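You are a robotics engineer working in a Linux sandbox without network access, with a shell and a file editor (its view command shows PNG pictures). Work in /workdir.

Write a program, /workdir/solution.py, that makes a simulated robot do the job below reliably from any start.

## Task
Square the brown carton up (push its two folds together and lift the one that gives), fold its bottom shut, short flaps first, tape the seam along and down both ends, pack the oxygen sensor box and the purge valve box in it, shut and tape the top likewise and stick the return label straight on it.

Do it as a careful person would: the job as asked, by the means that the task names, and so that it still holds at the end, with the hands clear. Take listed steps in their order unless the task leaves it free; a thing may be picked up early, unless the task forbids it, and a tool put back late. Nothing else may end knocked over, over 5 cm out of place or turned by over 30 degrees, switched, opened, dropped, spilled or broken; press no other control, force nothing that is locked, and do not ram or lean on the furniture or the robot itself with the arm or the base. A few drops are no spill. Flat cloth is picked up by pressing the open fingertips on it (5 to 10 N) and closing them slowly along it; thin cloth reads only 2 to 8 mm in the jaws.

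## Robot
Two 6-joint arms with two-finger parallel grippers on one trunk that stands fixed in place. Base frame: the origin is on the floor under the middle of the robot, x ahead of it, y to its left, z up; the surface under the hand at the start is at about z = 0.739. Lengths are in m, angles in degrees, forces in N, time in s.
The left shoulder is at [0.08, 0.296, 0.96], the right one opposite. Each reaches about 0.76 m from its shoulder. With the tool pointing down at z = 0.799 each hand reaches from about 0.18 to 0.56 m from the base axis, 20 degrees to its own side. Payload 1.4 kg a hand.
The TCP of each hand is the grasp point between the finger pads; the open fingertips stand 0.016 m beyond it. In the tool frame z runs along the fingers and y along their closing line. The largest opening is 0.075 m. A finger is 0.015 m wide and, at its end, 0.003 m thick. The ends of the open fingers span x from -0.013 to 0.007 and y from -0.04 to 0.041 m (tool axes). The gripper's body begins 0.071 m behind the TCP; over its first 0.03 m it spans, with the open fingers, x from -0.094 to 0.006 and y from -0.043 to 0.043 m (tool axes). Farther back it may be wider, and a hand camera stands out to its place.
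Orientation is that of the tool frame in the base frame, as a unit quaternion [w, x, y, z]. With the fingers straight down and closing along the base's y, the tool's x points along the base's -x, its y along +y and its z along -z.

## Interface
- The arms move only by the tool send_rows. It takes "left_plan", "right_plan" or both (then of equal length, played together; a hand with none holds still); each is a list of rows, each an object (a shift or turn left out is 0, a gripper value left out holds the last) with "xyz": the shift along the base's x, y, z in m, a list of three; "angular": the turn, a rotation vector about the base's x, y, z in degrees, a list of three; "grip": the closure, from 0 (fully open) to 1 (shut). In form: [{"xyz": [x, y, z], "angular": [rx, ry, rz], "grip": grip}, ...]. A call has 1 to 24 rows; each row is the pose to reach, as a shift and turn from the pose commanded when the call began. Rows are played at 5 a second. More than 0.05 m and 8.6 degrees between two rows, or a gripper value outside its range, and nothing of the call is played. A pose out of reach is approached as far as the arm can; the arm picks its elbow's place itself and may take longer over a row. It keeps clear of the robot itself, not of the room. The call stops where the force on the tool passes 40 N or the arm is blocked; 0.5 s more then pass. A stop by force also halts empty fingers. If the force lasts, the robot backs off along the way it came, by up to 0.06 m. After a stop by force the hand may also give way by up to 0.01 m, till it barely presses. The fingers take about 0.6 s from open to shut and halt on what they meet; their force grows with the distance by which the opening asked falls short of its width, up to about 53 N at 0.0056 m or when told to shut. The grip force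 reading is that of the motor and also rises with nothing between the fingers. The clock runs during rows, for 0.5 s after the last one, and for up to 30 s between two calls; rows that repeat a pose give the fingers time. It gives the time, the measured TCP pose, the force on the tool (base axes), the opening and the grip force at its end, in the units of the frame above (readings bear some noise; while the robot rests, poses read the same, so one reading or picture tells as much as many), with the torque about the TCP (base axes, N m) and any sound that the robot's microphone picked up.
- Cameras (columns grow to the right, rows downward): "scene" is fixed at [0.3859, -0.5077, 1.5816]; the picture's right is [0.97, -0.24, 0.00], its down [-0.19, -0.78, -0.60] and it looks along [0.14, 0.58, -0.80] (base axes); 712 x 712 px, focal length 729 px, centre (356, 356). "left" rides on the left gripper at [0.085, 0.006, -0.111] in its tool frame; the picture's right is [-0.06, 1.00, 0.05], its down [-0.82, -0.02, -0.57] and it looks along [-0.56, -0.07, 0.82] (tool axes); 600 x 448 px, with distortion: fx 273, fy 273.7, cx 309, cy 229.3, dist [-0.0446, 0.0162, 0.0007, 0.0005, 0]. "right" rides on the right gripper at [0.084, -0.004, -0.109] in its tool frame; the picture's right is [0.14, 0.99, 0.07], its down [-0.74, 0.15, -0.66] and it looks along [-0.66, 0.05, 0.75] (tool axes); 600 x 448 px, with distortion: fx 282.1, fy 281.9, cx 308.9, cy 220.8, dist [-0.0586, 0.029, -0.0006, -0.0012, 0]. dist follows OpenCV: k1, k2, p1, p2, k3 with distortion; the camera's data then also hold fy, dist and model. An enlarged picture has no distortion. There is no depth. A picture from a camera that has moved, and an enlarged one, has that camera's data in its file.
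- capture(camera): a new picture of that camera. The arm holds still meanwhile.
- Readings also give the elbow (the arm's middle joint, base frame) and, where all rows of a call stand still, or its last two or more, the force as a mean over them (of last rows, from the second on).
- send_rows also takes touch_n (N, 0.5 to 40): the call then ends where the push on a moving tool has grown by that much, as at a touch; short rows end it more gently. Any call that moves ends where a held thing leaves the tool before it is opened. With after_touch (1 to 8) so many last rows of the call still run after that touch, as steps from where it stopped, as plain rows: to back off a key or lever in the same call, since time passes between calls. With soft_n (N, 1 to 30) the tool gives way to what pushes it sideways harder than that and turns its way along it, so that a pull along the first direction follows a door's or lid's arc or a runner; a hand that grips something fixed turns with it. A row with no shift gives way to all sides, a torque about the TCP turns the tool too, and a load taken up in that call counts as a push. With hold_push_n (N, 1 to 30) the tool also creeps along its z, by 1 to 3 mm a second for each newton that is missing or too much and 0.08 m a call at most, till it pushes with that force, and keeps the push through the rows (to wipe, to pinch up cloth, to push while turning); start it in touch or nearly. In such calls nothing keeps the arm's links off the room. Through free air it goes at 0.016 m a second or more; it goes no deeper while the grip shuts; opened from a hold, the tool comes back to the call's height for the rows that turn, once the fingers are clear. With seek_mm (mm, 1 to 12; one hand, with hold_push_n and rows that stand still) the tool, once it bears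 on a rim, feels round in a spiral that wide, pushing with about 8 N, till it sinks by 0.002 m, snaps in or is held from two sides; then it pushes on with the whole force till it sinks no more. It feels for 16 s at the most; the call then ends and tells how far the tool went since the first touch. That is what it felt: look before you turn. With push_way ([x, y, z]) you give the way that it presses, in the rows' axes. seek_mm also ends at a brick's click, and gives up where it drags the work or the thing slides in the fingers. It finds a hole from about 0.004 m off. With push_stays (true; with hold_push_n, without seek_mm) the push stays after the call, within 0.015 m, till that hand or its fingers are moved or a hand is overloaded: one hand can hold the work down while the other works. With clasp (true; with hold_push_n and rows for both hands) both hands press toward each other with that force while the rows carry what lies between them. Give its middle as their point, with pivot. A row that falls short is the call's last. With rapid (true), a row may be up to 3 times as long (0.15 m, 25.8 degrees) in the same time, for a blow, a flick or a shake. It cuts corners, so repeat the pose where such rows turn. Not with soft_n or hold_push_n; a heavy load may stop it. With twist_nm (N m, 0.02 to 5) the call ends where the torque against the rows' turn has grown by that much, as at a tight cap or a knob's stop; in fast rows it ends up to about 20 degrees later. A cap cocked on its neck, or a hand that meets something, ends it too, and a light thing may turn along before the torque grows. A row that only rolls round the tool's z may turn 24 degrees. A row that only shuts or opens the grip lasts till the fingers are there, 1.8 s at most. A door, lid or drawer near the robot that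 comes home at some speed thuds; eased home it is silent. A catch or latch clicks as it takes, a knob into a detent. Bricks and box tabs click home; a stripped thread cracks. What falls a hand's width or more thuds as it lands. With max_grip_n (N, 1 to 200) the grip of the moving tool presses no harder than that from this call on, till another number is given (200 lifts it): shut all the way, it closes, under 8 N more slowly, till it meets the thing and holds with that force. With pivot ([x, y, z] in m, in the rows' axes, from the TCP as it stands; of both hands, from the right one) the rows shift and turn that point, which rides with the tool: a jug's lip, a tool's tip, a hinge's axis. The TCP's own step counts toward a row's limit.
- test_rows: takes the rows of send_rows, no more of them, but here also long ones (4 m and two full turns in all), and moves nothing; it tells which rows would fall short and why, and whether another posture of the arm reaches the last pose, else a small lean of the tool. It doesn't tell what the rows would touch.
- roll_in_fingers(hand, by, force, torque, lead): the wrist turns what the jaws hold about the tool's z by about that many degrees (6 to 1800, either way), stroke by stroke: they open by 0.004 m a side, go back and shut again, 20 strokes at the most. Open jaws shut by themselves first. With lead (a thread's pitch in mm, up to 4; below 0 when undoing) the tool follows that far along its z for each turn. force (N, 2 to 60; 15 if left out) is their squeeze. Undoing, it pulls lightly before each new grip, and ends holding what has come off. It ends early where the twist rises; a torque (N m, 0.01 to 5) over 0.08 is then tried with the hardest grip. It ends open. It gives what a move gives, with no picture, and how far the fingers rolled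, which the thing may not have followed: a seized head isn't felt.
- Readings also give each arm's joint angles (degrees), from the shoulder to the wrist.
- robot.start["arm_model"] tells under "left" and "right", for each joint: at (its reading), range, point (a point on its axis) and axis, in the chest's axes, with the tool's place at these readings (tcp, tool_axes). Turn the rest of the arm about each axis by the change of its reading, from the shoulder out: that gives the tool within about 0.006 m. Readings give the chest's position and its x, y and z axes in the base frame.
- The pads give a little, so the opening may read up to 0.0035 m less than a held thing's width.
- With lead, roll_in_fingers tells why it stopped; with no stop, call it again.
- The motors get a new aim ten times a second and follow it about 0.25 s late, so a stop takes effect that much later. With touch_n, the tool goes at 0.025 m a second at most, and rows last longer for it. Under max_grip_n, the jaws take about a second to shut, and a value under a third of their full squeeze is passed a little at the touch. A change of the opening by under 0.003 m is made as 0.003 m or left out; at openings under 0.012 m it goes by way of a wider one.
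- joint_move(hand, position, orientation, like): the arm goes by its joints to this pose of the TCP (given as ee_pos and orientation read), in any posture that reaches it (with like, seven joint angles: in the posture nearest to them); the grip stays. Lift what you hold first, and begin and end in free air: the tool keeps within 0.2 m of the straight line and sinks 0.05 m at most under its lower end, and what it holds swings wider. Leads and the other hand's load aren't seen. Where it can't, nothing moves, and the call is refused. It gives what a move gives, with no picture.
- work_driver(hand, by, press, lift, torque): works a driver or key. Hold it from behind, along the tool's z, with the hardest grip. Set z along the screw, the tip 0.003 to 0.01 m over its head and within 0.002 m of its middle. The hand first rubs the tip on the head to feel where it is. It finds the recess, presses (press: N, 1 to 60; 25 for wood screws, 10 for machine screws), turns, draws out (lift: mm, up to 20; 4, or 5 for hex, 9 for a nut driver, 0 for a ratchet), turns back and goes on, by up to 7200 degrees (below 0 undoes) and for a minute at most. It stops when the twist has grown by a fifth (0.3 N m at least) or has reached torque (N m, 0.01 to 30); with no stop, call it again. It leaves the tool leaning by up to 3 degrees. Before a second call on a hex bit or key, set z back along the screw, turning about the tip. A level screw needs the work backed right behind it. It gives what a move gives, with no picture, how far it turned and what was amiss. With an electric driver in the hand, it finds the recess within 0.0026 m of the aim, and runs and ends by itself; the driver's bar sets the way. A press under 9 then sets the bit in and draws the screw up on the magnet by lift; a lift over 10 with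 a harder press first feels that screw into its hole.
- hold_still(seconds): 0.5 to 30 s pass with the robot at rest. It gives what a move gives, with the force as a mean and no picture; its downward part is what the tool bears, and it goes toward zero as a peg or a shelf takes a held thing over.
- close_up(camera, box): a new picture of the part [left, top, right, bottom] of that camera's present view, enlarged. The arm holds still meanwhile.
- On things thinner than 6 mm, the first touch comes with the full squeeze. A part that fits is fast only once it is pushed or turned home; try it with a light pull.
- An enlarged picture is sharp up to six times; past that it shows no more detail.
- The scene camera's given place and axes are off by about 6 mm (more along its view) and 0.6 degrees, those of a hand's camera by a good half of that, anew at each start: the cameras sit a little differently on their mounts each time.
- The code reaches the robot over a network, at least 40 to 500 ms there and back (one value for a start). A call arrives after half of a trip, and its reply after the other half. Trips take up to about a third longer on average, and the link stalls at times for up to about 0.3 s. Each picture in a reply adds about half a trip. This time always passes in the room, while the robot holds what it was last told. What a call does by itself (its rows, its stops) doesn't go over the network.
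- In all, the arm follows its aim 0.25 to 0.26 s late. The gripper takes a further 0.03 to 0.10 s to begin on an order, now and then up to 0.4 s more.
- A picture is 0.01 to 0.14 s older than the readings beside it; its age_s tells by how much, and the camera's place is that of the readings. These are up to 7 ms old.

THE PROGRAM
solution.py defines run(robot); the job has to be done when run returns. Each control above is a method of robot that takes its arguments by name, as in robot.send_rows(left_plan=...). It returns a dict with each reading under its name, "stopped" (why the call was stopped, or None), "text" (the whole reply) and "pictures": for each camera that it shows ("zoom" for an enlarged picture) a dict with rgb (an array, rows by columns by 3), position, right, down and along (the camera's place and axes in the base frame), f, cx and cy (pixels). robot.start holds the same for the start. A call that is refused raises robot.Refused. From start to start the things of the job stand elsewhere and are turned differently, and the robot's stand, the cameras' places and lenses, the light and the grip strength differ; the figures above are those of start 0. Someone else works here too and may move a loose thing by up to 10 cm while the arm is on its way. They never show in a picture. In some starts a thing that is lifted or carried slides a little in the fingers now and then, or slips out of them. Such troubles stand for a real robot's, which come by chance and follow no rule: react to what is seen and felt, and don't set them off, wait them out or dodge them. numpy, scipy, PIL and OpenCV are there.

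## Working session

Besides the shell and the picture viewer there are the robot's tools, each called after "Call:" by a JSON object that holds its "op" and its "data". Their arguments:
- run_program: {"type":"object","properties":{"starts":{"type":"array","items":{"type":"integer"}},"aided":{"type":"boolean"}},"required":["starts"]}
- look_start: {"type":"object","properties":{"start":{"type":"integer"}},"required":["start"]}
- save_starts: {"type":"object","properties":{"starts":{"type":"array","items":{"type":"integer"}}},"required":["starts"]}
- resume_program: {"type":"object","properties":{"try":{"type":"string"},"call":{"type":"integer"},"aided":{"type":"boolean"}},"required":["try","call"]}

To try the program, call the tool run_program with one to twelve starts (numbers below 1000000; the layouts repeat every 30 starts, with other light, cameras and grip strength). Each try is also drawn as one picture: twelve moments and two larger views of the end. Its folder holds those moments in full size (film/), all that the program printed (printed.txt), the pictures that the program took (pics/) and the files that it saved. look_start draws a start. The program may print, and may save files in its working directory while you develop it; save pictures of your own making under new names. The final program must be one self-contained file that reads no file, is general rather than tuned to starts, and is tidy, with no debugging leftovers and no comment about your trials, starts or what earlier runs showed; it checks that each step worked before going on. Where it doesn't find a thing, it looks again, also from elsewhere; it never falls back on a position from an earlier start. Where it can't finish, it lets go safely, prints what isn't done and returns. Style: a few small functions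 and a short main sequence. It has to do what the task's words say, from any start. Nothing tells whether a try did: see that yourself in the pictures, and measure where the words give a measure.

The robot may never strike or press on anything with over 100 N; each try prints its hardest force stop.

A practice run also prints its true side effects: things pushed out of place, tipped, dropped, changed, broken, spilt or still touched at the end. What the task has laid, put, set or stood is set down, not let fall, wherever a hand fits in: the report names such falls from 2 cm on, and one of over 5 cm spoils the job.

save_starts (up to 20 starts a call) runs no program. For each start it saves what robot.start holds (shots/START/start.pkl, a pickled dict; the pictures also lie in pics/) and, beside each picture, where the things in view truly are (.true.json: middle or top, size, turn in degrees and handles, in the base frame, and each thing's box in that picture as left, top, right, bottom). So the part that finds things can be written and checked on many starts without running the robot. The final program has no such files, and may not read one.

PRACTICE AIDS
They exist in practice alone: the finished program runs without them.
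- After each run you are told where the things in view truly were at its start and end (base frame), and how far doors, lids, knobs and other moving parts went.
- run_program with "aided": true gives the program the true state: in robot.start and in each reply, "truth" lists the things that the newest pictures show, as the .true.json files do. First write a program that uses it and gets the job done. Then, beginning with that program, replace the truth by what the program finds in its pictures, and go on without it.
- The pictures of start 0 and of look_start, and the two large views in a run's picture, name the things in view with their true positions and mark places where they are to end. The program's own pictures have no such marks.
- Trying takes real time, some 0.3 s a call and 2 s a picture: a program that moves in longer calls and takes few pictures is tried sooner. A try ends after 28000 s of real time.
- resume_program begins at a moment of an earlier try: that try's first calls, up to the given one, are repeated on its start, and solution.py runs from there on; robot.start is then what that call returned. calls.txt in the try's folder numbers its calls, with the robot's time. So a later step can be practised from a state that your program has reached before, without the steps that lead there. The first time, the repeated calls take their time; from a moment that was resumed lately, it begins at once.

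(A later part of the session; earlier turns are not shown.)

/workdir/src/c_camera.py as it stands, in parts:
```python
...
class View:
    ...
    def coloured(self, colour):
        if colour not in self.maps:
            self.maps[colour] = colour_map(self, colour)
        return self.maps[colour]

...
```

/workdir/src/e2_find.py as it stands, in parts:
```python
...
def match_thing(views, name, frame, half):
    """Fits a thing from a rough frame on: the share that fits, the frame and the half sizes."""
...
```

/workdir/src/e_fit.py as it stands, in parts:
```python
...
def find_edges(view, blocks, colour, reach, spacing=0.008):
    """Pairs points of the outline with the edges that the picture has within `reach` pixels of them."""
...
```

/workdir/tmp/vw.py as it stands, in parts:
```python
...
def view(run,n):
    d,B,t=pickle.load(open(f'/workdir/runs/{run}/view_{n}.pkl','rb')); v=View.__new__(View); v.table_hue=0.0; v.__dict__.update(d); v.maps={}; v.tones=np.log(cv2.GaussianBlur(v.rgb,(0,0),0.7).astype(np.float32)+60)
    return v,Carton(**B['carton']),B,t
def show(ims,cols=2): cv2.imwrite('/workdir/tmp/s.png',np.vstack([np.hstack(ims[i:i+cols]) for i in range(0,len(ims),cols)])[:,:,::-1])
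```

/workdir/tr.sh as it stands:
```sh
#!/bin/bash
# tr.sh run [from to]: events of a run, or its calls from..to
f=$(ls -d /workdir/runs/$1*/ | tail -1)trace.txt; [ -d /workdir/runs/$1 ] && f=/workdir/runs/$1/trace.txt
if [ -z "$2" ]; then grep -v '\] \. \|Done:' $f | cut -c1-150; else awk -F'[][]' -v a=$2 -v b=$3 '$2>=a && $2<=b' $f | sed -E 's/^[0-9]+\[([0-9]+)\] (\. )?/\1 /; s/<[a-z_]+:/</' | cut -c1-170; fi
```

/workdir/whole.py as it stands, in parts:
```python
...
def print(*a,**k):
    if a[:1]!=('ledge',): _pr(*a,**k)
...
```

```bash
cd /workdir && ./tr.sh 130_start16 365 400 | cut -c1-150; ls runs/130_start16 | grep view_3[67] ; cat tmp/vw.py; cat costs.py
```

```text
365 found green 0.88 green off 1 -1 -3, -0 tilt 1
365 ! Done: packing the purge valve box
365 STEP packing the oxygen sensor box
366 go:142<153 off 2 0 0, 0 0 0 op 91 fl -26 0 -27 0 | 0 0 -1 F 2 -3 1 ; 1 0 0 F 0 1 -2 
367 go:142<210 off 1 0 0, 0 0 0 op 91 fl -26 0 -27 0 | 1 -1 2 F 1 0 1 ; 1 0 0 F 1 0 -2 
369 go:142<166 off 1 0 1, 0 0 0 op 91 fl -26 0 -27 0 | 1 0 -4 F 0 -1 -2 ; 1 0 0 F 0 0 -1 
370 go:142<166 off 1 0 1, 0 0 0 op 91 fl -26 0 -27 0 | 0 -1 1 F 0 0 -2 ; 1 0 0 F 0 0 -1 
371 found blue 0.64 blue off -1 0 0, -0 tilt 0
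372 go:142<210 off 1 0 0, 0 0 0 op 91 fl -26 0 -27 0 | -2 0 1 F -1 1 1 ; 1 0 0 F 0 1 -1 
374 go:142<166 off 1 0 1, 0 0 0 op 91 fl -26 0 -27 0 | 1 0 1 F 1 0 -1 ; 1 0 0 F 1 0 -1 
375 found blue 0.66 blue off -2 0 -1, -1 tilt 0
376 go:142<210 off 1 0 0, 0 0 0 op 91 fl -26 0 -27 0 | -1 1 1 F 0 1 0 ; 1 0 0 F 1 1 -1 
378 go:142<166 off 1 0 1, 0 0 0 op 91 fl -26 0 -27 0 | 1 1 0 F 1 0 0 ; 1 0 0 F 1 0 -1 
379 found blue 0.67 blue off -2 0 0, -1 tilt 0
380 go:142<210 off 1 0 0, 0 0 0 op 91 fl -26 0 -27 0 | -1 0 2 F 0 0 1 ; 1 0 0 F 0 1 -1 
382 go:142<166 off 1 0 1, 0 0 0 op 91 fl -26 0 -27 0 | 3 1 -9 F 0 0 0 ; 1 0 0 F 1 1 -1 
383 go:142<166 off 1 0 1, 0 0 0 op 91 fl -26 0 -27 0 | 1 1 1 F 1 0 0 ; 1 0 0 F 0 1 -2 
384 found blue 0.73 blue off -1 1 1, -0 tilt 0
384 ! Trouble: the oxygen sensor box is out of reach
385 let_go:35 off 1 0 1, 0 0 0 op 91 fl -26 0 -27 0 | 0 0 1 F -1 -1 -1 ; 0 0 1 F -4 0 -3 
386 let_go:43 off 1 0 1, 0 0 0 op 91 fl -26 0 -27 0 | 0 0 2 F 0 -2 -1 ; 0 0 1 F -1 1 -2 
386 ! clamp l 1mm 13deg
387 let_go:45 off 1 0 1, 0 0 0 op 91 fl -26 0 -27 0 | 5 1 -1 F -1 0 -3 ; 0 0 1 F -2 1 -2 
388 let_go:43 off 1 0 1, 0 0 0 op 91 fl -26 0 -27 0 | 5 1 -1 F 0 -2 -2 ; 0 0 1 F -1 1 -2 
388 ! clamp r 0mm 9deg
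389 let_go:45 off 1 0 1, 0 0 0 op 91 fl -26 0 -27 0 | 5 1 -1 F 0 -1 -2 ; 5 -3 -1 F -1 0 -3 
390 go:142<153 off 1 0 1, 0 0 0 op 91 fl -26 0 -27 0 | 0 0 0 F 0 0 0 ; 5 -2 -1 F 0 1 -2 
391 go:142<153 off 1 0 1, 0 0 0 op 91 fl -26 0 -27 0 | 0 0 0 F -2 -1 -2 ; 0 -1 0 F -3 1 -3 
392 go:142<166 off 2 0 0, 0 0 0 op 91 fl -26 0 -27 0 | 0 0 1 F -2 4 -3 ; 0 -1 0 F -1 1 -2 
393 go:142<166 off 2 0 0, 0 0 0 op 91 fl -26 0 -27 0 | 0 0 1 F -1 3 -2 ; 0 -2 0 F 0 0 1 
395 seen 0.77 off 2 0 0, 0 0 0 op 91 fl -26 0 -27 0 / 90 fl -26 0 -26 0
396 go:142<153 off 2 0 0, 0 0 0 op 91 fl -26 0 -27 0 | 0 0 1 F -1 3 -2 ; 1 -1 1 F -1 1 -3 
397 go:142<210 off 2 0 0, 0 0 0 op 91 fl -26 0 -27 0 | -1 0 -1 F -4 0 0 ; 1 -1 1 F 0 -1 -2 
398 found blue 0.55 blue off 0 1 1, -0 tilt 0
399 reach_for:214<59 off 2 0 0, 0 0 0 op 91 fl -26 0 -27 0 | -2 0 1 F 0 0 1 ; 1 -1 1 F -1 0 -1 
400 take:220<59 off 2 0 0, 0 0 0 op 91 fl -26 0 -27 0 | -1 1 0 F 1 0 2 ; 1 -1 1 F -1 1 -2 blue off -2 2 1, 1 tilt 0 
view_365.pkl
view_368.pkl
view_37.pkl
view_371.pkl
view_373.pkl
view_375.pkl
view_377.pkl
view_379.pkl
import sys,pickle,json,glob; sys.path.insert(0,'/workdir')
import harness,dev; harness.load(globals())
def view(run,n):
    d,B,t=pickle.load(open(f'/workdir/runs/{run}/view_{n}.pkl','rb')); v=View.__new__(View); v.table_hue=0.0; v.__dict__.update(d); v.maps={}; v.tones=np.log(cv2.GaussianBlur(v.rgb,(0,0),0.7).astype(np.float32)+60)
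    return v,Carton(**B['carton']),B,t
def show(ims,cols=2): cv2.imwrite('/workdir/tmp/s.png',np.vstack([np.hstack(ims[i:i+cols]) for i in range(0,len(ims),cols)])[:,:,::-1])
# logs the costs of plans through cost_note(where, value)
import sys
def where(k=2):
    f=sys._getframe(k)
    while f.f_code.co_name in('<lambda>','<listcomp>','<dictcomp>'): f=f.f_back
    return f.f_code.co_qualname.split('.')[0 if f.f_code.co_name=='__init__' else -1] if hasattr(f.f_code,'co_qualname') else f.f_code.co_name
def cost_note(what,hand,value):
    if value>0.5: tr('cost',what,hand,'%.2f'%value)
_search,_smoothest,_plan_stroke,_plan_way=search,smoothest,plan_stroke,plan_way
def search(cost,*a):
    x=_search(cost,*a); w=where()
    if w not in('plan_way','look','edge'): cost_note(w,x.round(2),float(cost(x[None])[0]))
    return x
def plan_stroke(hand,points,scenes,wish,*a):
    P=_plan_stroke(hand,points,scenes,wish,*a); r=[float(risk(hand,T,*s)) for T,s in zip(P,scenes)]; k=int(np.argmax(r)); cost_note(where(),hand+' %d/%d'%(k,len(r))+why(hand,P[k],*scenes[k]).split(']')[1],r[k]); return P
def plan_way(hand,start,goal,blocks,balls,width,held=()):
    P=_plan_way(hand,start,goal,blocks,balls,width,held); r=risk(hand,np.array(P[:-1]),blocks,balls,width,held,0)
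    if r.max()>0.8: cost_note('way<'+where(3),hand+' %d/%d '%(r.argmax(),len(r))+why(hand,P[r.argmax()],blocks,balls,width,held,0).split(']')[1],r.max())
    return P
```

```bash
cd /workdir && grep -n "reach_for" src/*.py; cat src/f_plan.py
```

```text
src/g_bench.py:207:    def reach_for(self, name, hand, plan, height, closure):
src/j_tape.py:68:    grasp = bench.reach_for("gun", "right", plan, 0.07, 0.2)
src/j_tape.py:117:    bench.take("gun", "right", bench.reach_for("gun", "right", lambda: grasps[0], 0.07, 0.2), 0.022, 12)
src/k_pack.py:59:    bench.take(name, "left", bench.reach_for(name, "left", plan, 0.05, 0), 2 * half[1], 20)


# ------------------------------------------------------------------ planning

FINGER_BALLS = ((0, 0.011, 0.003), (0.001, -0.001, 0.005), (-0.013, -0.001, 0.005), (0, -0.015, 0.006), (-0.013, -0.015, 0.006),
                (-0.026, -0.015, 0.006), (-0.002, -0.03, 0.009), (-0.021, -0.03, 0.009), (-0.04, -0.03, 0.009),
                (-0.006, -0.05, 0.014), (-0.035, -0.05, 0.014), (-0.064, -0.05, 0.014))
LINK_BALLS = {6: [(x, y, -0.074, 0.02) for x in (-0.012, -0.044, -0.076) for y in (-0.029, 0, 0.029)]
              + [(-0.044, 0, z, 0.033) for z in (-0.11, -0.14, -0.172)]
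              + [(x, 0, -0.122, 0.01) for x in (0, 0.02, 0.04, 0.06)] + [(0.088, 0, -0.119, 0.022)],
              3: [(0.074, 0, 0.07, 0.038), (0.03, 0, 0.05, 0.035), (0, 0, 0, 0.045)],
              2: [(x, 0, 0.06, 0.04) for x in (0.06, 0.11, 0.16, 0.2)] + [(0, 0, 0, 0.1)],
              1: [(0, 0, z, 0.05) for z in (0.12, 0.2)]}
TRUNK = [(pose(0.88 * Z), vec(0.15, 0.42, 0.04)), (pose(0.87 * Z), vec(0.163, 0.42, 0.02)), (pose(0.45 * Z), vec(0.08, 0.08, 0.45))]
ARM_GAP, HAND_BALLS = 0.01, 2 * len(FINGER_BALLS) + len(LINK_BALLS[6])


def arm_balls(hand, q, width, held=()):
    """The arm as balls: their middles and radii. The fingers' come first, from their ends on."""
    frames = link_frames(hand, q)
    fingers = [(x, side * (width / 2 + 0.8 * r), z, r) for x, z, r in FINGER_BALLS for side in (-1, 1)]
    groups = [(6, fingers)] + list(LINK_BALLS.items()) + [(6, held)] * (len(held) > 0)
    middles = [spread_out(frames[link], np.array(balls)[:, :3]) for link, balls in groups]
    return np.concatenate(middles, axis=-2), np.concatenate([np.array(balls)[:, 3] for _, balls in groups])


def gaps(middles, radii, blocks, balls=None):
    """How far each ball is from the nearest of the blocks and of the other balls."""
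    points = middles.reshape(-1, 3).T.astype(np.float32)
    nearest = np.ones(points.shape[1], np.float32)
    for T, half in blocks:
        back = inv(T).astype(np.float32)
        out = abs(back[:3, :3] @ points + back[:3, 3:]) - half.astype(np.float32)[:, None]
        nearest = np.minimum(nearest, np.sqrt(np.sum(np.maximum(out, 0) ** 2, 0)) + np.minimum(out.max(0), 0))
    if balls is not None:
        others, sizes = (a[balls[1] > 0.008].astype(np.float32) for a in balls)
        squares = np.sum(others ** 2, 1)[:, None] - 2 * others @ points + np.sum(points ** 2, 0)
        nearest = np.minimum(nearest, np.min(np.sqrt(abs(squares)) - sizes[:, None], 0) - ARM_GAP)
    return nearest.reshape(middles.shape[:-1]) - radii


def risk(hand, T, blocks, balls=None, width=0.0, held=(), touching=6, margin=0.0):
    """0 for poses that are well within reach and clear; 1 where a joint is at its limit or the arm touches."""
    q, spare = solve_joints(hand, T)
    middles, radii = arm_balls(hand, q, width, held)
    to_shoulder = length(middles - arm_foot(hand) - 0.03 * Z) - radii - 0.08 + (np.arange(len(radii)) >= HAND_BALLS)
    room = np.minimum(gaps(middles, radii, blocks + TRUNK, balls) - margin, to_shoulder)
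    lack = np.maximum(0, 1 - room / np.clip(radii, 0.005, 0.022))[..., touching:]
    return np.maximum(0, 1.3 - spare / 10) ** 2 + lack.max(-1) ** 2 + 0.02 * (np.sum(lack ** 2, -1) + (q[..., 5] / 100) ** 2)


def leaning(lean_x, lean_y, roll):
    """Tool axes: fingers down and camera toward the robot, rolled, then the fingers' ends swung along x and y."""
    return from_turn(vec(lean_y, -lean_x, 0)) @ rot(Z, roll) @ aim(-Z, -X)


def fingertip(point, R):
    return pose(point - R @ FINGER_END, R)


def smoothest(options, costs, turn):
    """One of the orientations for each step, so that their costs and the turns between them add up to the least."""
    total, routes = costs[0], np.arange(len(costs[0]))[:, None]
    for before, now, cost in zip(options, options[1:], costs[1:]):
        sums = total + (3 - now.reshape(-1, 9) @ before.reshape(-1, 9).T) / np.radians(turn) ** 2
        total, routes = cost + sums.min(1), np.c_[routes[sums.argmin(1)], np.arange(len(cost))]
    return [option[k] for option, k in zip(options, routes[total.argmin()])]


def plan_stroke(hand, points, scenes, wish, turn=60):
    """Poses that lead the shut fingertips along points, clear of the blocks and balls that `scenes` has for each."""
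    dice = np.random.default_rng(0)
    options = [leaning(*dice.uniform((-40, -90, -170), (100, 90, 170), (1500, 3)).T)] * len(points)
    for scatter in (16, 10, 6, 3, 0):
        stops = [fingertip(point, option) for point, option in zip(points, options)]
        costs = [risk(hand, T, *scene) + wish(T, k) for k, (T, scene) in enumerate(zip(stops, scenes))]
        best = smoothest(options, costs, turn)
        nudges = from_turn(np.r_[np.zeros((1, 3)), dice.normal(size=(200, 3)) * scatter])
        options = [nudges @ R for R in best]
    return [fingertip(point, R) for point, R in zip(points, best)]


def plan_way(hand, start, goal, blocks, balls, width, held=()):
    """Poses that lead through free air from one pose to another."""
    a, b = solve_joints(hand, start)[0], solve_joints(hand, goal)[0]
    even = np.linspace(0, 1, int(np.clip(abs(b - a).max() / 4, 10, 26)))[1:-1, None]
    shares = even - 0.08 * np.sin(2 * np.pi * even)

    def way(x):
        bow = (x * abs(x) * vec(40, 45, 45, 45, 45, 45, 15, 18, 18, 20, 20, 20))[..., None, :]
        return tool_pose(hand, a + shares * (b - a) + np.sin(np.pi * even) * bow[..., :6] + np.sin(2 * np.pi * even) * bow[..., 6:])

    def risks(T):
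        return risk(hand, T, blocks, balls, width, held, 0, 0.015 * np.sin(np.pi * even))

    def cost(x):
        T = way(x)
        ends = np.broadcast_to([start[:3, 3], goal[:3, 3]], (len(x), 2, 3))
        strides = length(np.diff(np.concatenate([ends[:, :1], T[..., :3, 3], ends[:, 1:]], 1), axis=1))
        return length(risks(T)) + 0.12 * np.sum(x ** 4, 1) + 4 * np.sum(strides ** 2, 1)

    T = way(np.zeros(12))
    if risks(T).max() > 0.25:
        T = way(search(cost, -np.ones(12), np.ones(12), 100, 8))
    return list(T) + [goal]
```

```bash
cd /workdir && cat src/c_camera.py src/e_fit.py src/e2_find.py | cut -c1-170; cat tmp/col3.py | head -30
```

```text
# ------------------------------------------------------------------- cameras

class View:
    """A picture from a hand's camera, with the true place from which it was taken."""

    def __init__(self, arms, hand):
        arm, picture = arms[hand], arms.robot.capture(camera=hand)["pictures"][hand]
        self.hand, self.rgb = hand, np.ascontiguousarray(picture["rgb"], np.uint8)
        self.lens = np.array([[picture["f"], 0, picture["cx"] - 0.5],
                              [0, picture.get("fy", picture["f"]), picture["cy"] - 0.5], [0, 0, 1]])
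        self.distortion = np.array(picture.get("dist", np.zeros(5)), float)
        self.mount = arm.mount = inv(arm.read) @ camera_pose(picture)
        self.joints = {name: arms[name].joints() for name in HANDS}
        self.widths = {name: arms[name].width for name in HANDS}
        self.place(arm)
        self.tones = np.log(cv2.GaussianBlur(self.rgb, (0, 0), 0.7).astype(np.float32) + 60)
        self.hidden, self.maps, self.cast, self.table_hue = robot_mask(self, arms), {}, arm.cast, 0.0

    def coloured(self, colour):
        if colour not in self.maps:
            self.maps[colour] = colour_map(self, colour)
        return self.maps[colour]

    def place(self, arm):
        self.tool = arm.stand @ tool_pose(self.hand, self.joints[self.hand] + arm.zero)
        self.frame = self.tool @ self.mount @ arm.eye
        self.origin = self.frame[:3, 3]
        return self.frame

    def finger(self):
        return self.pixels(apply(self.tool, FINGER_END + 0.0045 * X))

    def pixels(self, points):
        """Where points show in the picture; far outside of it for those out of view."""
        seen = apply(inv(self.frame), points)
        depth = np.maximum(seen[..., 2], 0.45 * np.linalg.norm(seen, axis=-1) + 1e-9)
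        x, y = seen[..., 0] / depth, seen[..., 1] / depth
        (k1, k2, p1, p2, k3), r = self.distortion, x * x + y * y
        gain = 1 + r * (k1 + r * (k2 + r * k3))
        bent = np.stack([x * gain + 2 * p1 * x * y + p2 * (r + 2 * x * x),
                         y * gain + 2 * p2 * x * y + p1 * (r + 2 * y * y)], axis=-1)
        return np.where(seen[..., 2:] > 0, bent * self.lens[[0, 1], [0, 1]] + self.lens[:2, 2], -1e4)

    def bearings(self, pixels):
        """Unit rays through pixels, in the camera's axes."""
        flat = cv2.undistortPoints(np.asarray(pixels, float).reshape(-1, 1, 2), self.lens, self.distortion)[:, 0]
        rays = np.c_[flat, np.ones(len(flat))]
        return rays / np.linalg.norm(rays, axis=1, keepdims=True)


def features(view):
    """Bearings and descriptors of the marks in a picture, without those on the gripper."""
    grey = cv2.cvtColor(view.rgb, cv2.COLOR_RGB2GRAY)
    gripper = [(0.006, y, z) for z, half in ((0.02, 0.045), (-0.055, 0.068), (-0.1, 0.068)) for y in (-half, half)]
    free = np.full(grey.shape, 255, np.uint8)
    cv2.fillConvexPoly(free, cv2.convexHull(view.pixels(apply(view.tool, gripper)).astype(np.int32)), 0)
    marks, looks = cv2.SIFT_create(1800, contrastThreshold=0.02).detectAndCompute(grey, free)
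    if len(marks) < 2:
        return np.tile(Z, (2, 1)), np.zeros((2, 128), np.float32)
    return view.bearings(np.array([mark.pt for mark in marks]) - 0.25), np.sqrt(looks / looks.sum(1, keepdims=True))


def shared_marks(first, second):
    """The bearings, in either picture, of the marks that both show."""
    likeness = first[1] @ second[1].T
    rows, best, mutual = np.arange(len(likeness)), likeness.argmax(1), likeness.argmax(0)
    gap = 1 - likeness[rows, best]
    likeness[rows, best] = 0
    clear = (gap < 0.6 * (1 - likeness.max(1))) & (mutual[best] == rows)
    a, b = first[0][clear], second[0][best[clear]]
    if len(a) >= 15:
        agree = cv2.findEssentialMat(a[:, :2] / a[:, 2:], b[:, :2] / b[:, 2:], np.eye(3), cv2.USAC_MAGSAC, 0.999, 0.004)[1]
        if agree is not None and agree.sum() >= 15:
            keep = np.flatnonzero(agree)
            keep = keep[np.linspace(0, len(keep) - 1, min(len(keep), 100)).astype(int)]
            return a[keep], b[keep]
    return a[:0], b[:0]


def finger_mark(views):
    """Where the shut fingers end in the views of one hand: the top of what is dark in all of them."""
    left, top = views[0].finger().astype(int) - 25
    patch = np.mean([view.rgb[top:top + 55, left:left + 50] for view in views], axis=(0, 3))
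    rows, columns = np.nonzero(patch < (patch.min() + np.median(patch)) / 2)
    return views[0], vec(left + columns[rows < rows[0] + 3].mean(), top + rows[0] - 0.5)


class Calibration:
    """Finds the errors of the joints' zeros and of the cameras' mounts that make all the views agree."""
    SPREAD = np.tile(vec(0.4, 0.4, 0.4, 2.5, 2, 3, 0.003, 0.003, 0.004, 0.3, 0.3, 0.3), 2)

    def __init__(self, arms, views):
        self.arms, self.views = arms, views
        marks = [features(view) for view in views]
        pairs = [(i, j, *shared_marks(marks[i], marks[j])) for i in range(len(views)) for j in range(i)]
        self.seen_in = [np.concatenate([np.full(len(pair[2]), pair[k]) for pair in pairs]) for k in (0, 1)]
        self.rays = [np.concatenate([pair[k] for pair in pairs]) for k in (2, 3)]
        self.fingers = [finger_mark([view for view in views if view.hand == hand]) for hand in HANDS]
        self.errors = fit(self.misses, np.zeros(24), self.SPREAD, (30, 15, 8, 4, 2, 1, 0.6, 0.6))
        self.adopt(self.errors)
        for view in views:
            view.hidden = robot_mask(view, arms)

    def adopt(self, errors):
        for arm, error in zip(self.arms.values(), errors.reshape(2, 12)):
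            arm.zero, arm.eye = error[:6].copy(), pose(error[6:9], from_turn(error[9:]))
        return np.array([view.place(self.arms[view.hand]) for view in self.views])

    def misses(self, errors):
        frames = self.adopt(errors)
        a, b = (np.einsum("nij,nj->ni", frames[k, :3, :3], ray) for k, ray in zip(self.seen_in, self.rays))
        base = frames[self.seen_in[0], :3, 3] - frames[self.seen_in[1], :3, 3]
        base /= np.linalg.norm(base, axis=1, keepdims=True)
        planes = np.cross(base, a), np.cross(base, b)
        apart = 275 * np.sum(planes[0] * b, 1) / np.sqrt(np.sum(planes[0] ** 2 + planes[1] ** 2, 1) + 1e-4)
        return np.r_[apart, np.repeat([view.finger() - mark for view, mark in self.fingers], 10)]

    def level_on(self, rough):
        """Refines the errors on the flat carton, takes its plane for the level and gives its frame."""
        def placed(x):
            return rough @ pose(x[:3], from_turn(x[3:]))

        def shape(x):
            return carton_blocks(placed(x) @ tube_middle(2), 2)

        spread = vec(0.03, 0.03, 0.02, 2, 2, 5)
        x = fit_shape(self.views, shape, np.zeros(6), spread, "brown")[0]
        edges = [find_edges(view, shape(x), "brown", 3, 0.02) for view in self.views]
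        x = fit(lambda x: np.r_[self.misses(x[6:]), edge_misses(self.views, edges, shape(x[:6]))],
                np.zeros(30), np.r_[spread, self.SPREAD], (1.5, 0.8, 0.6, 0.6), np.r_[x, self.errors])
        tilted = placed(x[:6])
        level = pose(tilted[:3, 3], rot(Z, heading(tilted[:3, 0])))
        for arm in self.arms.values():
            arm.stand = level @ inv(tilted)
        self.adopt(x[6:])
        for arm in self.arms.values():
            arm.goal = arm.at()
        return level


# ------------------------------------------------- fitting shapes to pictures

def colour_map(view, colour):
    """From 0 to 1 for each pixel: how well it has that colour."""
    rgb = cv2.GaussianBlur(view.rgb, (0, 0), 0.8).astype(np.float32)
    unclipped = np.clip((255 - rgb.min(2, keepdims=True)) / 40, 0, 1)
    r, g, b = (np.log(rgb + 6) - view.cast * unclipped).transpose(2, 0, 1)
    margins = {"brown": (r - b - 0.3, 2 * (g - b - 0.1), 0.75 - r + g, 2 * (r - g + 0.02), r - 3.7),
               "blue": (b - r - 0.75, 2 * (b - g - 0.2)),
               "green": (g - r - 0.55, 2 * (g - b - 0.15)),
               "red": (r - b - 0.6, r - 2 * g + b),
               "white": (g - 5.15, 2 * (0.28 - r + b), 2 * (0.13 + r - b) + g - 5.15),
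               "pale": (g - 4.6, 2 * (0.37 - r + b), 3 * (r - b - view.table_hue - 0.12)),
               "grey": (g - 3.9, 3 * (0.14 + view.table_hue - r + b), 0.4 + r - b - view.table_hue)}[colour]
    likeness = np.clip(0.5 + 4 * np.min(margins, axis=0), 0, 1)
    if colour in BOXES:
        for blob in cv2.findContours((likeness > 0.8).astype(np.uint8), cv2.RETR_EXTERNAL, cv2.CHAIN_APPROX_SIMPLE)[0]:
            cv2.fillConvexPoly(likeness, cv2.convexHull(blob), 1)
    return likeness


def robot_mask(view, arms):
    mask = np.zeros(view.rgb.shape[:2], np.uint8)
    for hand, arm in arms.items():
        for hull in arm_hulls(hand, view.joints[hand] + arm.zero, view.widths[hand])[:5 if hand == view.hand else None]:
            pixels = view.pixels(apply(arm.stand, hull))
            if pixels.min() > -5e3:
                cv2.fillConvexPoly(mask, cv2.convexHull(pixels.astype(np.int32)), 1)
    return cv2.dilate(mask, np.ones((7, 7), np.uint8))


def sample(image, pixels, outside=0):
    x, y = np.asarray(pixels, np.float32).reshape(len(pixels), -1, 2).transpose(2, 0, 1)
    found = cv2.remap(image, x, y, cv2.INTER_LINEAR, borderValue=outside)
    return found.reshape(pixels.shape[:-1] + image.shape[2:])


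def first_hits(blocks, origin, rays):
    """How far each ray gets before it meets a block, and which way the face there looks."""
    reach, facing = np.full(len(rays), np.inf), np.zeros((len(rays), 3))
    for T, half in blocks:
        start, along = apply(inv(T), origin), rays @ T[:3, :3] + 1e-12
        enter, leave = (-np.sign(along) * half - start) / along, (np.sign(along) * half - start) / along
        far = enter.max(1)
        hit = (far < leave.min(1)) & (far > 0) & (far < reach)
        reach[hit], facing[hit] = far[hit], T[:3, :3].T[enter.argmax(1)[hit]]
    return reach, facing


def outline(view, blocks, spacing):
    """Points on the blocks' outlines that the view shows: block, place on it, outward way in the picture, and
    whether something other than the blocks lies behind."""
    found = []
    for k, (T, half) in enumerate(blocks):
        eye = apply(inv(T), view.origin)
        for a, b, c in ((0, 1, 2), (1, 2, 0), (2, 0, 1)):
            count = int(2 * half[a] / spacing)
            for sb, sc in ((1, 1), (1, -1), (-1, 1), (-1, -1)):
                if count and (sb * eye[b] > half[b]) != (sc * eye[c] > half[c]):
                    out = sb * np.eye(3)[b] + sc * np.eye(3)[c]
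                    found += [np.r_[k, out + np.eye(3)[a] * ((2 * i + 1) / count - 1), T[:3, a], T[:3, :3] @ out]
                              for i in range(count)]
    found = np.array(found)
    index, local, along, out = found[:, 0].astype(int), found[:, 1:4], found[:, 4:7], found[:, 7:]
    sight = on_blocks(blocks, index, local) - view.origin
    across = np.cross(sight, along)
    across *= (np.sign(np.sum(across * out, 1)) * np.linalg.norm(sight, axis=1) / np.linalg.norm(across, axis=1))[:, None]
    (inner, inner_face), (outer, outer_face) = (first_hits(blocks, view.origin, sight + s * across) for s in (-0.003, 0.01))
    pixels = view.pixels(view.origin + sight)
    normals = view.pixels(view.origin + sight + 0.003 * across) - pixels
    tangents = view.pixels(view.origin + sight + 0.001 * along) - pixels + 1e-9
    sideways = tangents[:, ::-1] * (1, -1) / np.linalg.norm(tangents, axis=1, keepdims=True)
    sideways *= np.sign(np.sum(sideways * normals, 1))[:, None]
    shown = (first_hits(blocks, view.origin, sight)[0] > 0.995) & (outer > 0.97)
    shown &= (outer > 1.05) | (abs(np.sum(inner_face * outer_face, 1)) < 0.9)
    return index[shown], local[shown], pixels[shown], sideways[shown], np.isinf(outer[shown])


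def on_blocks(blocks, index, local):
    frames, halves = (np.array(parts)[index] for parts in zip(*blocks))
    return np.einsum("nij,nj->ni", frames[:, :3, :3], local * halves) + frames[:, :3, 3]


def find_edges(view, blocks, colour, reach, spacing=0.008):
    """Pairs points of the outline with the edges that the picture has within `reach` pixels of them."""
    index, local, pixels, sideways, alone = outline(view, blocks, spacing)
    if not len(index):
        return index, local, pixels, sideways, np.zeros(0, bool)
    steps = np.arange(-reach - 3, reach + 4)
    lines = pixels[:, None] + steps[:, None] * sideways[:, None]
    tones, own = sample(view.tones, lines), sample(view.coloured(colour), lines)
    hidden = sample(view.hidden, lines, 1) > 0
    change = np.linalg.norm(tones[:, 4:-2] - tones[:, 2:-4], axis=2)
    fitting = own[:, :-6] * np.where(alone[:, None], 1 - own[:, 6:], own[:, 6:]) * ~(hidden[:, :-6] | hidden[:, 6:])
    peaks = np.pad((change[:, 1:-1] >= change[:, :-2]) & (change[:, 1:-1] > change[:, 2:]), ((0, 0), (1, 1)))
    score = peaks * (change > 0.06) * (fitting > 0.3) * np.sqrt(change) * fitting * (1 - 0.5 * abs(steps[3:-3]) / reach)
    rows, best = np.arange(len(index)), np.clip(score.argmax(1), 1, 2 * reach - 1)
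    a, b, c = (change[rows, best + k] for k in (-1, 0, 1))
    offset = best - reach + np.clip((a - c) / (2 * (a - 2 * b + c) - 1e-9), -0.5, 0.5)
    seen = ~hidden[:, reach:reach + 7].any(1)
    return index[seen], local[seen], (pixels + offset[:, None] * sideways)[seen], sideways[seen], score[rows, best][seen] > 0


def edge_misses(views, edges, blocks):
    return np.concatenate([np.sum((view.pixels(on_blocks(blocks, index, local)) - at) * way, 1)[found]
                           for view, (index, local, at, way, found) in zip(views, edges)])


def fit_shape(views, shape, start, spread, colour, reaches=(16, 10, 6, 4, 3), spacing=0.008):
    """Moves the blocks shape(x) onto the edges in the views; gives x and the share of the outline that fits."""
    x = np.array(start, float)
    for reach in reaches:
        edges = [find_edges(view, shape(x), colour, reach, spacing) for view in views]
        x = fit(lambda x: edge_misses(views, edges, shape(x)), start, spread, (reach / 2, reach / 4), x)
    return x, np.sum(abs(edge_misses(views, edges, shape(x))) < 2) / (5 + sum(len(edge[0]) for edge in edges))


# ------------------------------------------------------------ finding things

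CELL = 0.005
GROUND = vec(*np.mgrid[0.1:1.0:CELL, -1.0:0.7:CELL], 0)


def top_view(views, colour, points):
    """From -1 to 1 for each point of a grid: how surely the views show that colour there."""
    total, count = 0, 0.2
    for view in views:
        pixels = view.pixels(points)
        seen = sample(view.hidden, pixels, 1) == 0
        total, count = total + seen * (2 * sample(view.coloured(colour), pixels) - 1), count + seen
    return cv2.GaussianBlur(total / count, (0, 0), 0.8)


def locate(views, colour, blocks, near, radius, sectors):
    """For each sector of turns: the frame around `near` in which the blocks' plan shows best. The best comes first."""
    plans = [apply(T, corners(CELL / 2 - half, half - CELL / 2)) @ near[:3, :3].T for T, half in blocks]
    layer = top_view(views, colour, GROUND + (near[2, 3] + plans[0][:, 2].max()) * Z)
    reach, afar = int(length(np.array(plans)).max() / CELL) + 5, length(GROUND[..., :2] - near[:2, 3]) > radius

    def best_place(turn):
        inside = np.zeros((2 * reach + 1,) * 2, np.uint8)
        for plan in plans:
            cells = np.round(apply(turned(Z, turn), plan)[:, 1::-1] / CELL + reach)
            cv2.fillConvexPoly(inside, cv2.convexHull(cells.astype(np.int32)), 1)
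        ring = cv2.dilate(inside, cv2.getStructuringElement(cv2.MORPH_ELLIPSE, (9, 9))) - inside
        score = cv2.filter2D(layer, -1, inside / inside.sum() - ring / ring.sum()) - 2 * afar
        return score.max(), turn, GROUND.reshape(-1, 3)[score.argmax()] + near[2, 3] * Z

    found = [best_of(best_place(turn) for turn in range(sector - 25, sector + 35, 5)) for sector in sectors]
    return [pose(place, rot(Z, turn) @ near[:3, :3]) for _, turn, place in sorted(found, key=lambda match: -match[0])]


def nudged(frame, x):
    return pose(frame[:3, 3] + x[..., :3], rot(Z, x[..., 3]) @ frame[:3, :3])


def looks_of(name, frame, half):
    """The colour by which a thing is known, and its parts that show it when it lies so."""
    looks = {"gun": ("red", GUN_FACE if frame[2, 2] > 0 else GUN_BACK), "label": ("white", LABEL_WHITE)}
    return looks.get(name, (name, [(np.eye(4), 0.98 * half)]))


def match_thing(views, name, frame, half):
    """Fits a thing from a rough frame on: the share that fits, the frame and the half sizes."""
    colour, blocks = looks_of(name, frame, half)
    stretch = 0.06 if name in BOXES and len(views) > 8 else 1e-4
    x, share = fit_shape(views, lambda x: [(nudged(frame, x) @ T, (1 + x[4]) * size) for T, size in blocks],
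                         np.zeros(5), (0.015, 0.015, 0.002, 10, stretch), colour)
    return share, nudged(frame, x), (1 + x[4]) * half


def best_of(matches):
    return max(matches, key=lambda match: match[0])


def colour_at(views, points):
    """The logarithms of the red, green and blue that most of these points show."""
    pixels = [(view, view.pixels(points)) for view in views]
    colours = np.concatenate([sample(view.rgb, at)[sample(view.hidden, at, 1) == 0] for view, at in pixels])
    return np.log(np.median(colours, 0) + 6)


def balance_colours(arms, views, front):
    """Sets each camera's colour cast so that the flat carton shows in the same brown in both, and notes the table's hue."""
    grid = vec(*np.mgrid[-0.16:0.35:0.04, -0.17:0.18:0.03], 0)
    beyond = np.max(abs(grid - 0.09 * X) - (0.205, 0.137, 1), -1)
    for hand, arm in arms.items():
        own = [view for view in views if view.hand == hand]
        arm.cast = (colour_at(own, apply(front, grid[beyond < -0.02])) - np.log((168, 136, 95))).astype(np.float32)
        red, _, blue = colour_at(own, apply(front, grid[beyond > 0.02])) - arm.cast
        for view in own:
            view.cast, view.maps, view.table_hue = arm.cast, {}, float(red - blue)


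def table_edges(views, level):
    """Frames on the table's near, left and right edge, with x onto the table."""
    layer = top_view(views, "grey", GROUND + level * Z)

    def edge(rough, shift, turn, first, last):
        def frames(x):
            return rough @ pose(x[..., :1] * X, rot(Z, x[..., 1]))

        def greyness(x, inwards):
            points = np.stack([apply(frames(x), (inwards, y, 0)) for y in np.linspace(first, last, 40)], 1)
            return sample(layer, (points - GROUND[0, 0])[..., 1::-1] / CELL, -0.5).mean(1)

        return frames(search(lambda x: sum(greyness(x, -d) - greyness(x, d) for d in (0.008, 0.016)), (-shift, -turn), (shift, turn)))

    near = edge(pose((0.29, 0, level)), 0.15, 25, -0.6, 0.4)
    return [near, edge(near @ pose((0.15, 0.5, 0), rot(Z, -90)), 0.25, 1, -0.13, 0.13),
            edge(near @ pose((0.15, -0.85, 0), rot(Z, 90)), 0.2, 1, -0.13, 0.13)]
__name__='t'; exec(open('/workdir/tmp/col2.py').read())
import os
worst={}
for s,vs,B in surveys():
    if s%2!=int(sys.argv[1]): continue
    level=B['level']; old=vs[0].cast; balance_colours({h:Arm.__new__(Arm) for h in HANDS},vs,Carton(**B['carton']).front()); base=[(v.cast,v.table_hue) for v in vs]; assert abs(old-vs[0].cast).max()<0.02
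    for name,d in (('0',(0,0,0)),('+',(0.06,0,-0.06)),('-',(-0.06,0,0.06)),('dark',(0.15,)*3),('lit',(-0.15,)*3)):
        for v,c in zip(vs,base): v.cast=c[0]+np.float32(d); v.table_hue=c[1]-d[0]+d[2]; v.maps={}
        E=table_edges(vs,level)
        foot=locate(vs,"pale",[(pose(0.03*X),vec(0.03,0.215,0))],E[0]@pose((0.42,-0.22,0)),0.23,(0,))[0]@turned(Y,-60)@pose((0.15,0,-0.02))
        near=pose((0.5,0.15,level+2*FEEDER[2])); m=best_of([match_thing(vs,'label',r,LABEL) for r in locate(vs,'white',LABEL_WHITE,near,0.4,(-60,0,60))])
        errs=dict(edge=max(abs((inv(a)@b)[0,3]) for a,b in zip(E,B['edges'])),leaf=length((foot-B['things']['leaflet'][0])[:3,3]),label=length((m[1]-B['things']['label'][0])[:3,3]),miss=(1-m[0])/10)
        for k,e in errs.items(): worst.setdefault(k,[]).append((round(1000*e),s,name))
for k,v in worst.items(): print(k,sorted(v)[::-1][:6])
```

```bash
cd /workdir && cat > tmp/b16.py <<'EOF'
__name__='t'; exec(open('/workdir/tmp/vw.py').read())
ims=[]
for n in (368,371):
    v,C,B,t=view('130_start16',n); fr,half=B['things']['blue']
    s,f,h=match_thing([v],'blue',fr,half); print(n,s,half,t.get('oxygen sensor box',{}).get('size'))
    im=v.rgb.copy(); e=find_edges(v,[(f,0.98*h)],'blue',3)
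    for p,ok in zip(e[2],e[4]): cv2.circle(im,tuple(p.astype(int)),1,(0,255,0) if ok else (255,0,0),-1)
    ims+=[im,np.dstack([v.coloured('blue')*255]*2+[v.hidden*120]).astype(np.uint8)]
show(ims)
EOF
python3 tmp/b16.py
```

```text
368 0.48936170212765956 [0.056 0.02  0.017] [0.112, 0.039, 0.034]
371 0.723404255319149 [0.056 0.02  0.017] [0.112, 0.039, 0.034]
```

View /workdir/tmp/s.png

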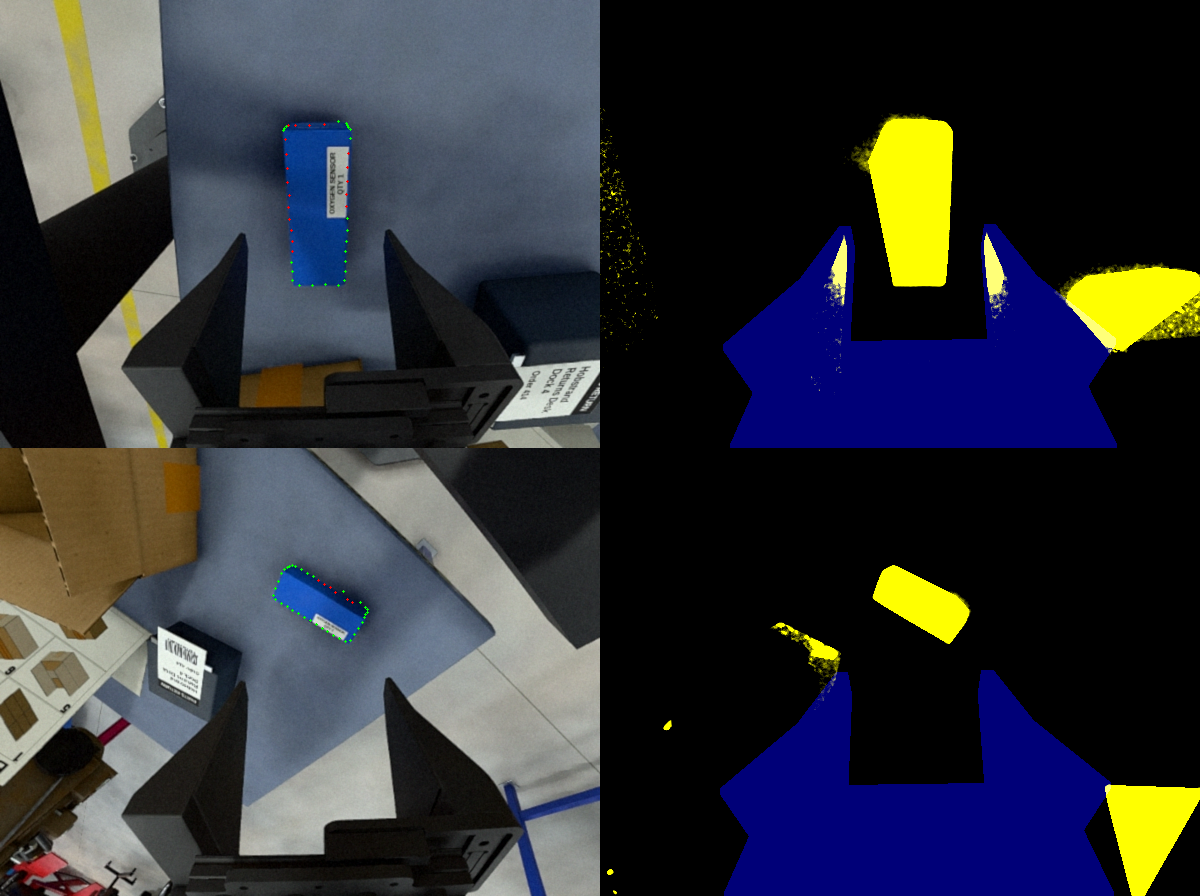

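```bash
cd /workdir && cat tmp/col2.py; ls runs | awk -F_ '$1>=119' | tr '\n' ' '; df -h /workdir | tail -1
```

```text
exec(open('/workdir/tmp/vw.py').read())
import os
def surveys():
    runs={}
    for f in sorted(glob.glob('/workdir/runs/1*/step_0.pkl')):
        d=os.path.dirname(f)
        if os.path.exists(d+'/views.pkl'): runs[int(d.split('start')[1])]=d
    for s,d in sorted(runs.items()):
        vs=[]
        for x in pickle.load(open(d+'/views.pkl','rb'))[0]:
            v=View.__new__(View); v.table_hue=0.0; v.__dict__.update(x); v.maps={}; v.tones=np.log(cv2.GaussianBlur(v.rgb,(0,0),0.7).astype(np.float32)+60); vs.append(v)
        yield s,vs,pickle.load(open(d+'/step_0.pkl','rb'))[1]
if __name__=='__main__':
  for s,vs,B in surveys():
    front=Carton(**B['carton']).front(); out=f'{s:2d}'
    ring=np.array([(x,y,0) for x in np.arange(-0.14,0.33,0.03) for y in (-0.16,0.16)]+[(x,y,0) for y in np.arange(-0.14,0.15,0.03) for x in (-0.15,0.32)])
    sets=dict(table=apply(front,ring),leaf=apply(B['things']['leaflet'][0],vec(*np.mgrid[-0.14:-0.1:0.02,-0.2:0.2:0.02],0.02)),label=apply(B['things']['label'][0],vec(*np.mgrid[-0.05:0.03:0.01,-0.034:0.035:0.068],0)),
       floor=apply(B['edges'][0],vec(-0.02,np.linspace(-0.6,0.4,30),0)),red=apply(B['things']['gun'][0],vec(np.linspace(-0.14,-0.04,9),-0.0175,0.015)))
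    for h in HANDS:
      for k,P in sets.items():
        c=np.concatenate([np.log(sample(v.rgb,at)[sample(v.hidden,at,1)==0]+6.)-v.cast for v in vs if v.hand==h for at in [v.pixels(P)]])
        r,g,b=c.T; out+=f' {k[:2]} '+('%.1f %d %d'%(np.median(g),100*np.median(r-g),100*np.median(r-b)) if len(c) else '-')
      out+=' |'
    print(out)
119_start10 119_start11 119_start13 119_start2 119_start3 119_start7 119_start8 119_start9 120_start13 121_start9 122_start9 123_start2 124_start34 125_start1 125_start11 125_start12 125_start13 125_start14 125_start6 126_start13 127_start14 128_start2 129_start2 130_start1 130_start13 130_start15 130_start16 130_start17 130_start18 130_start19 130_start30 132_start17 133_start17 134_start18 135_start18 136_start18 /dev/vda        252G  9.3G   72G  12% /
```

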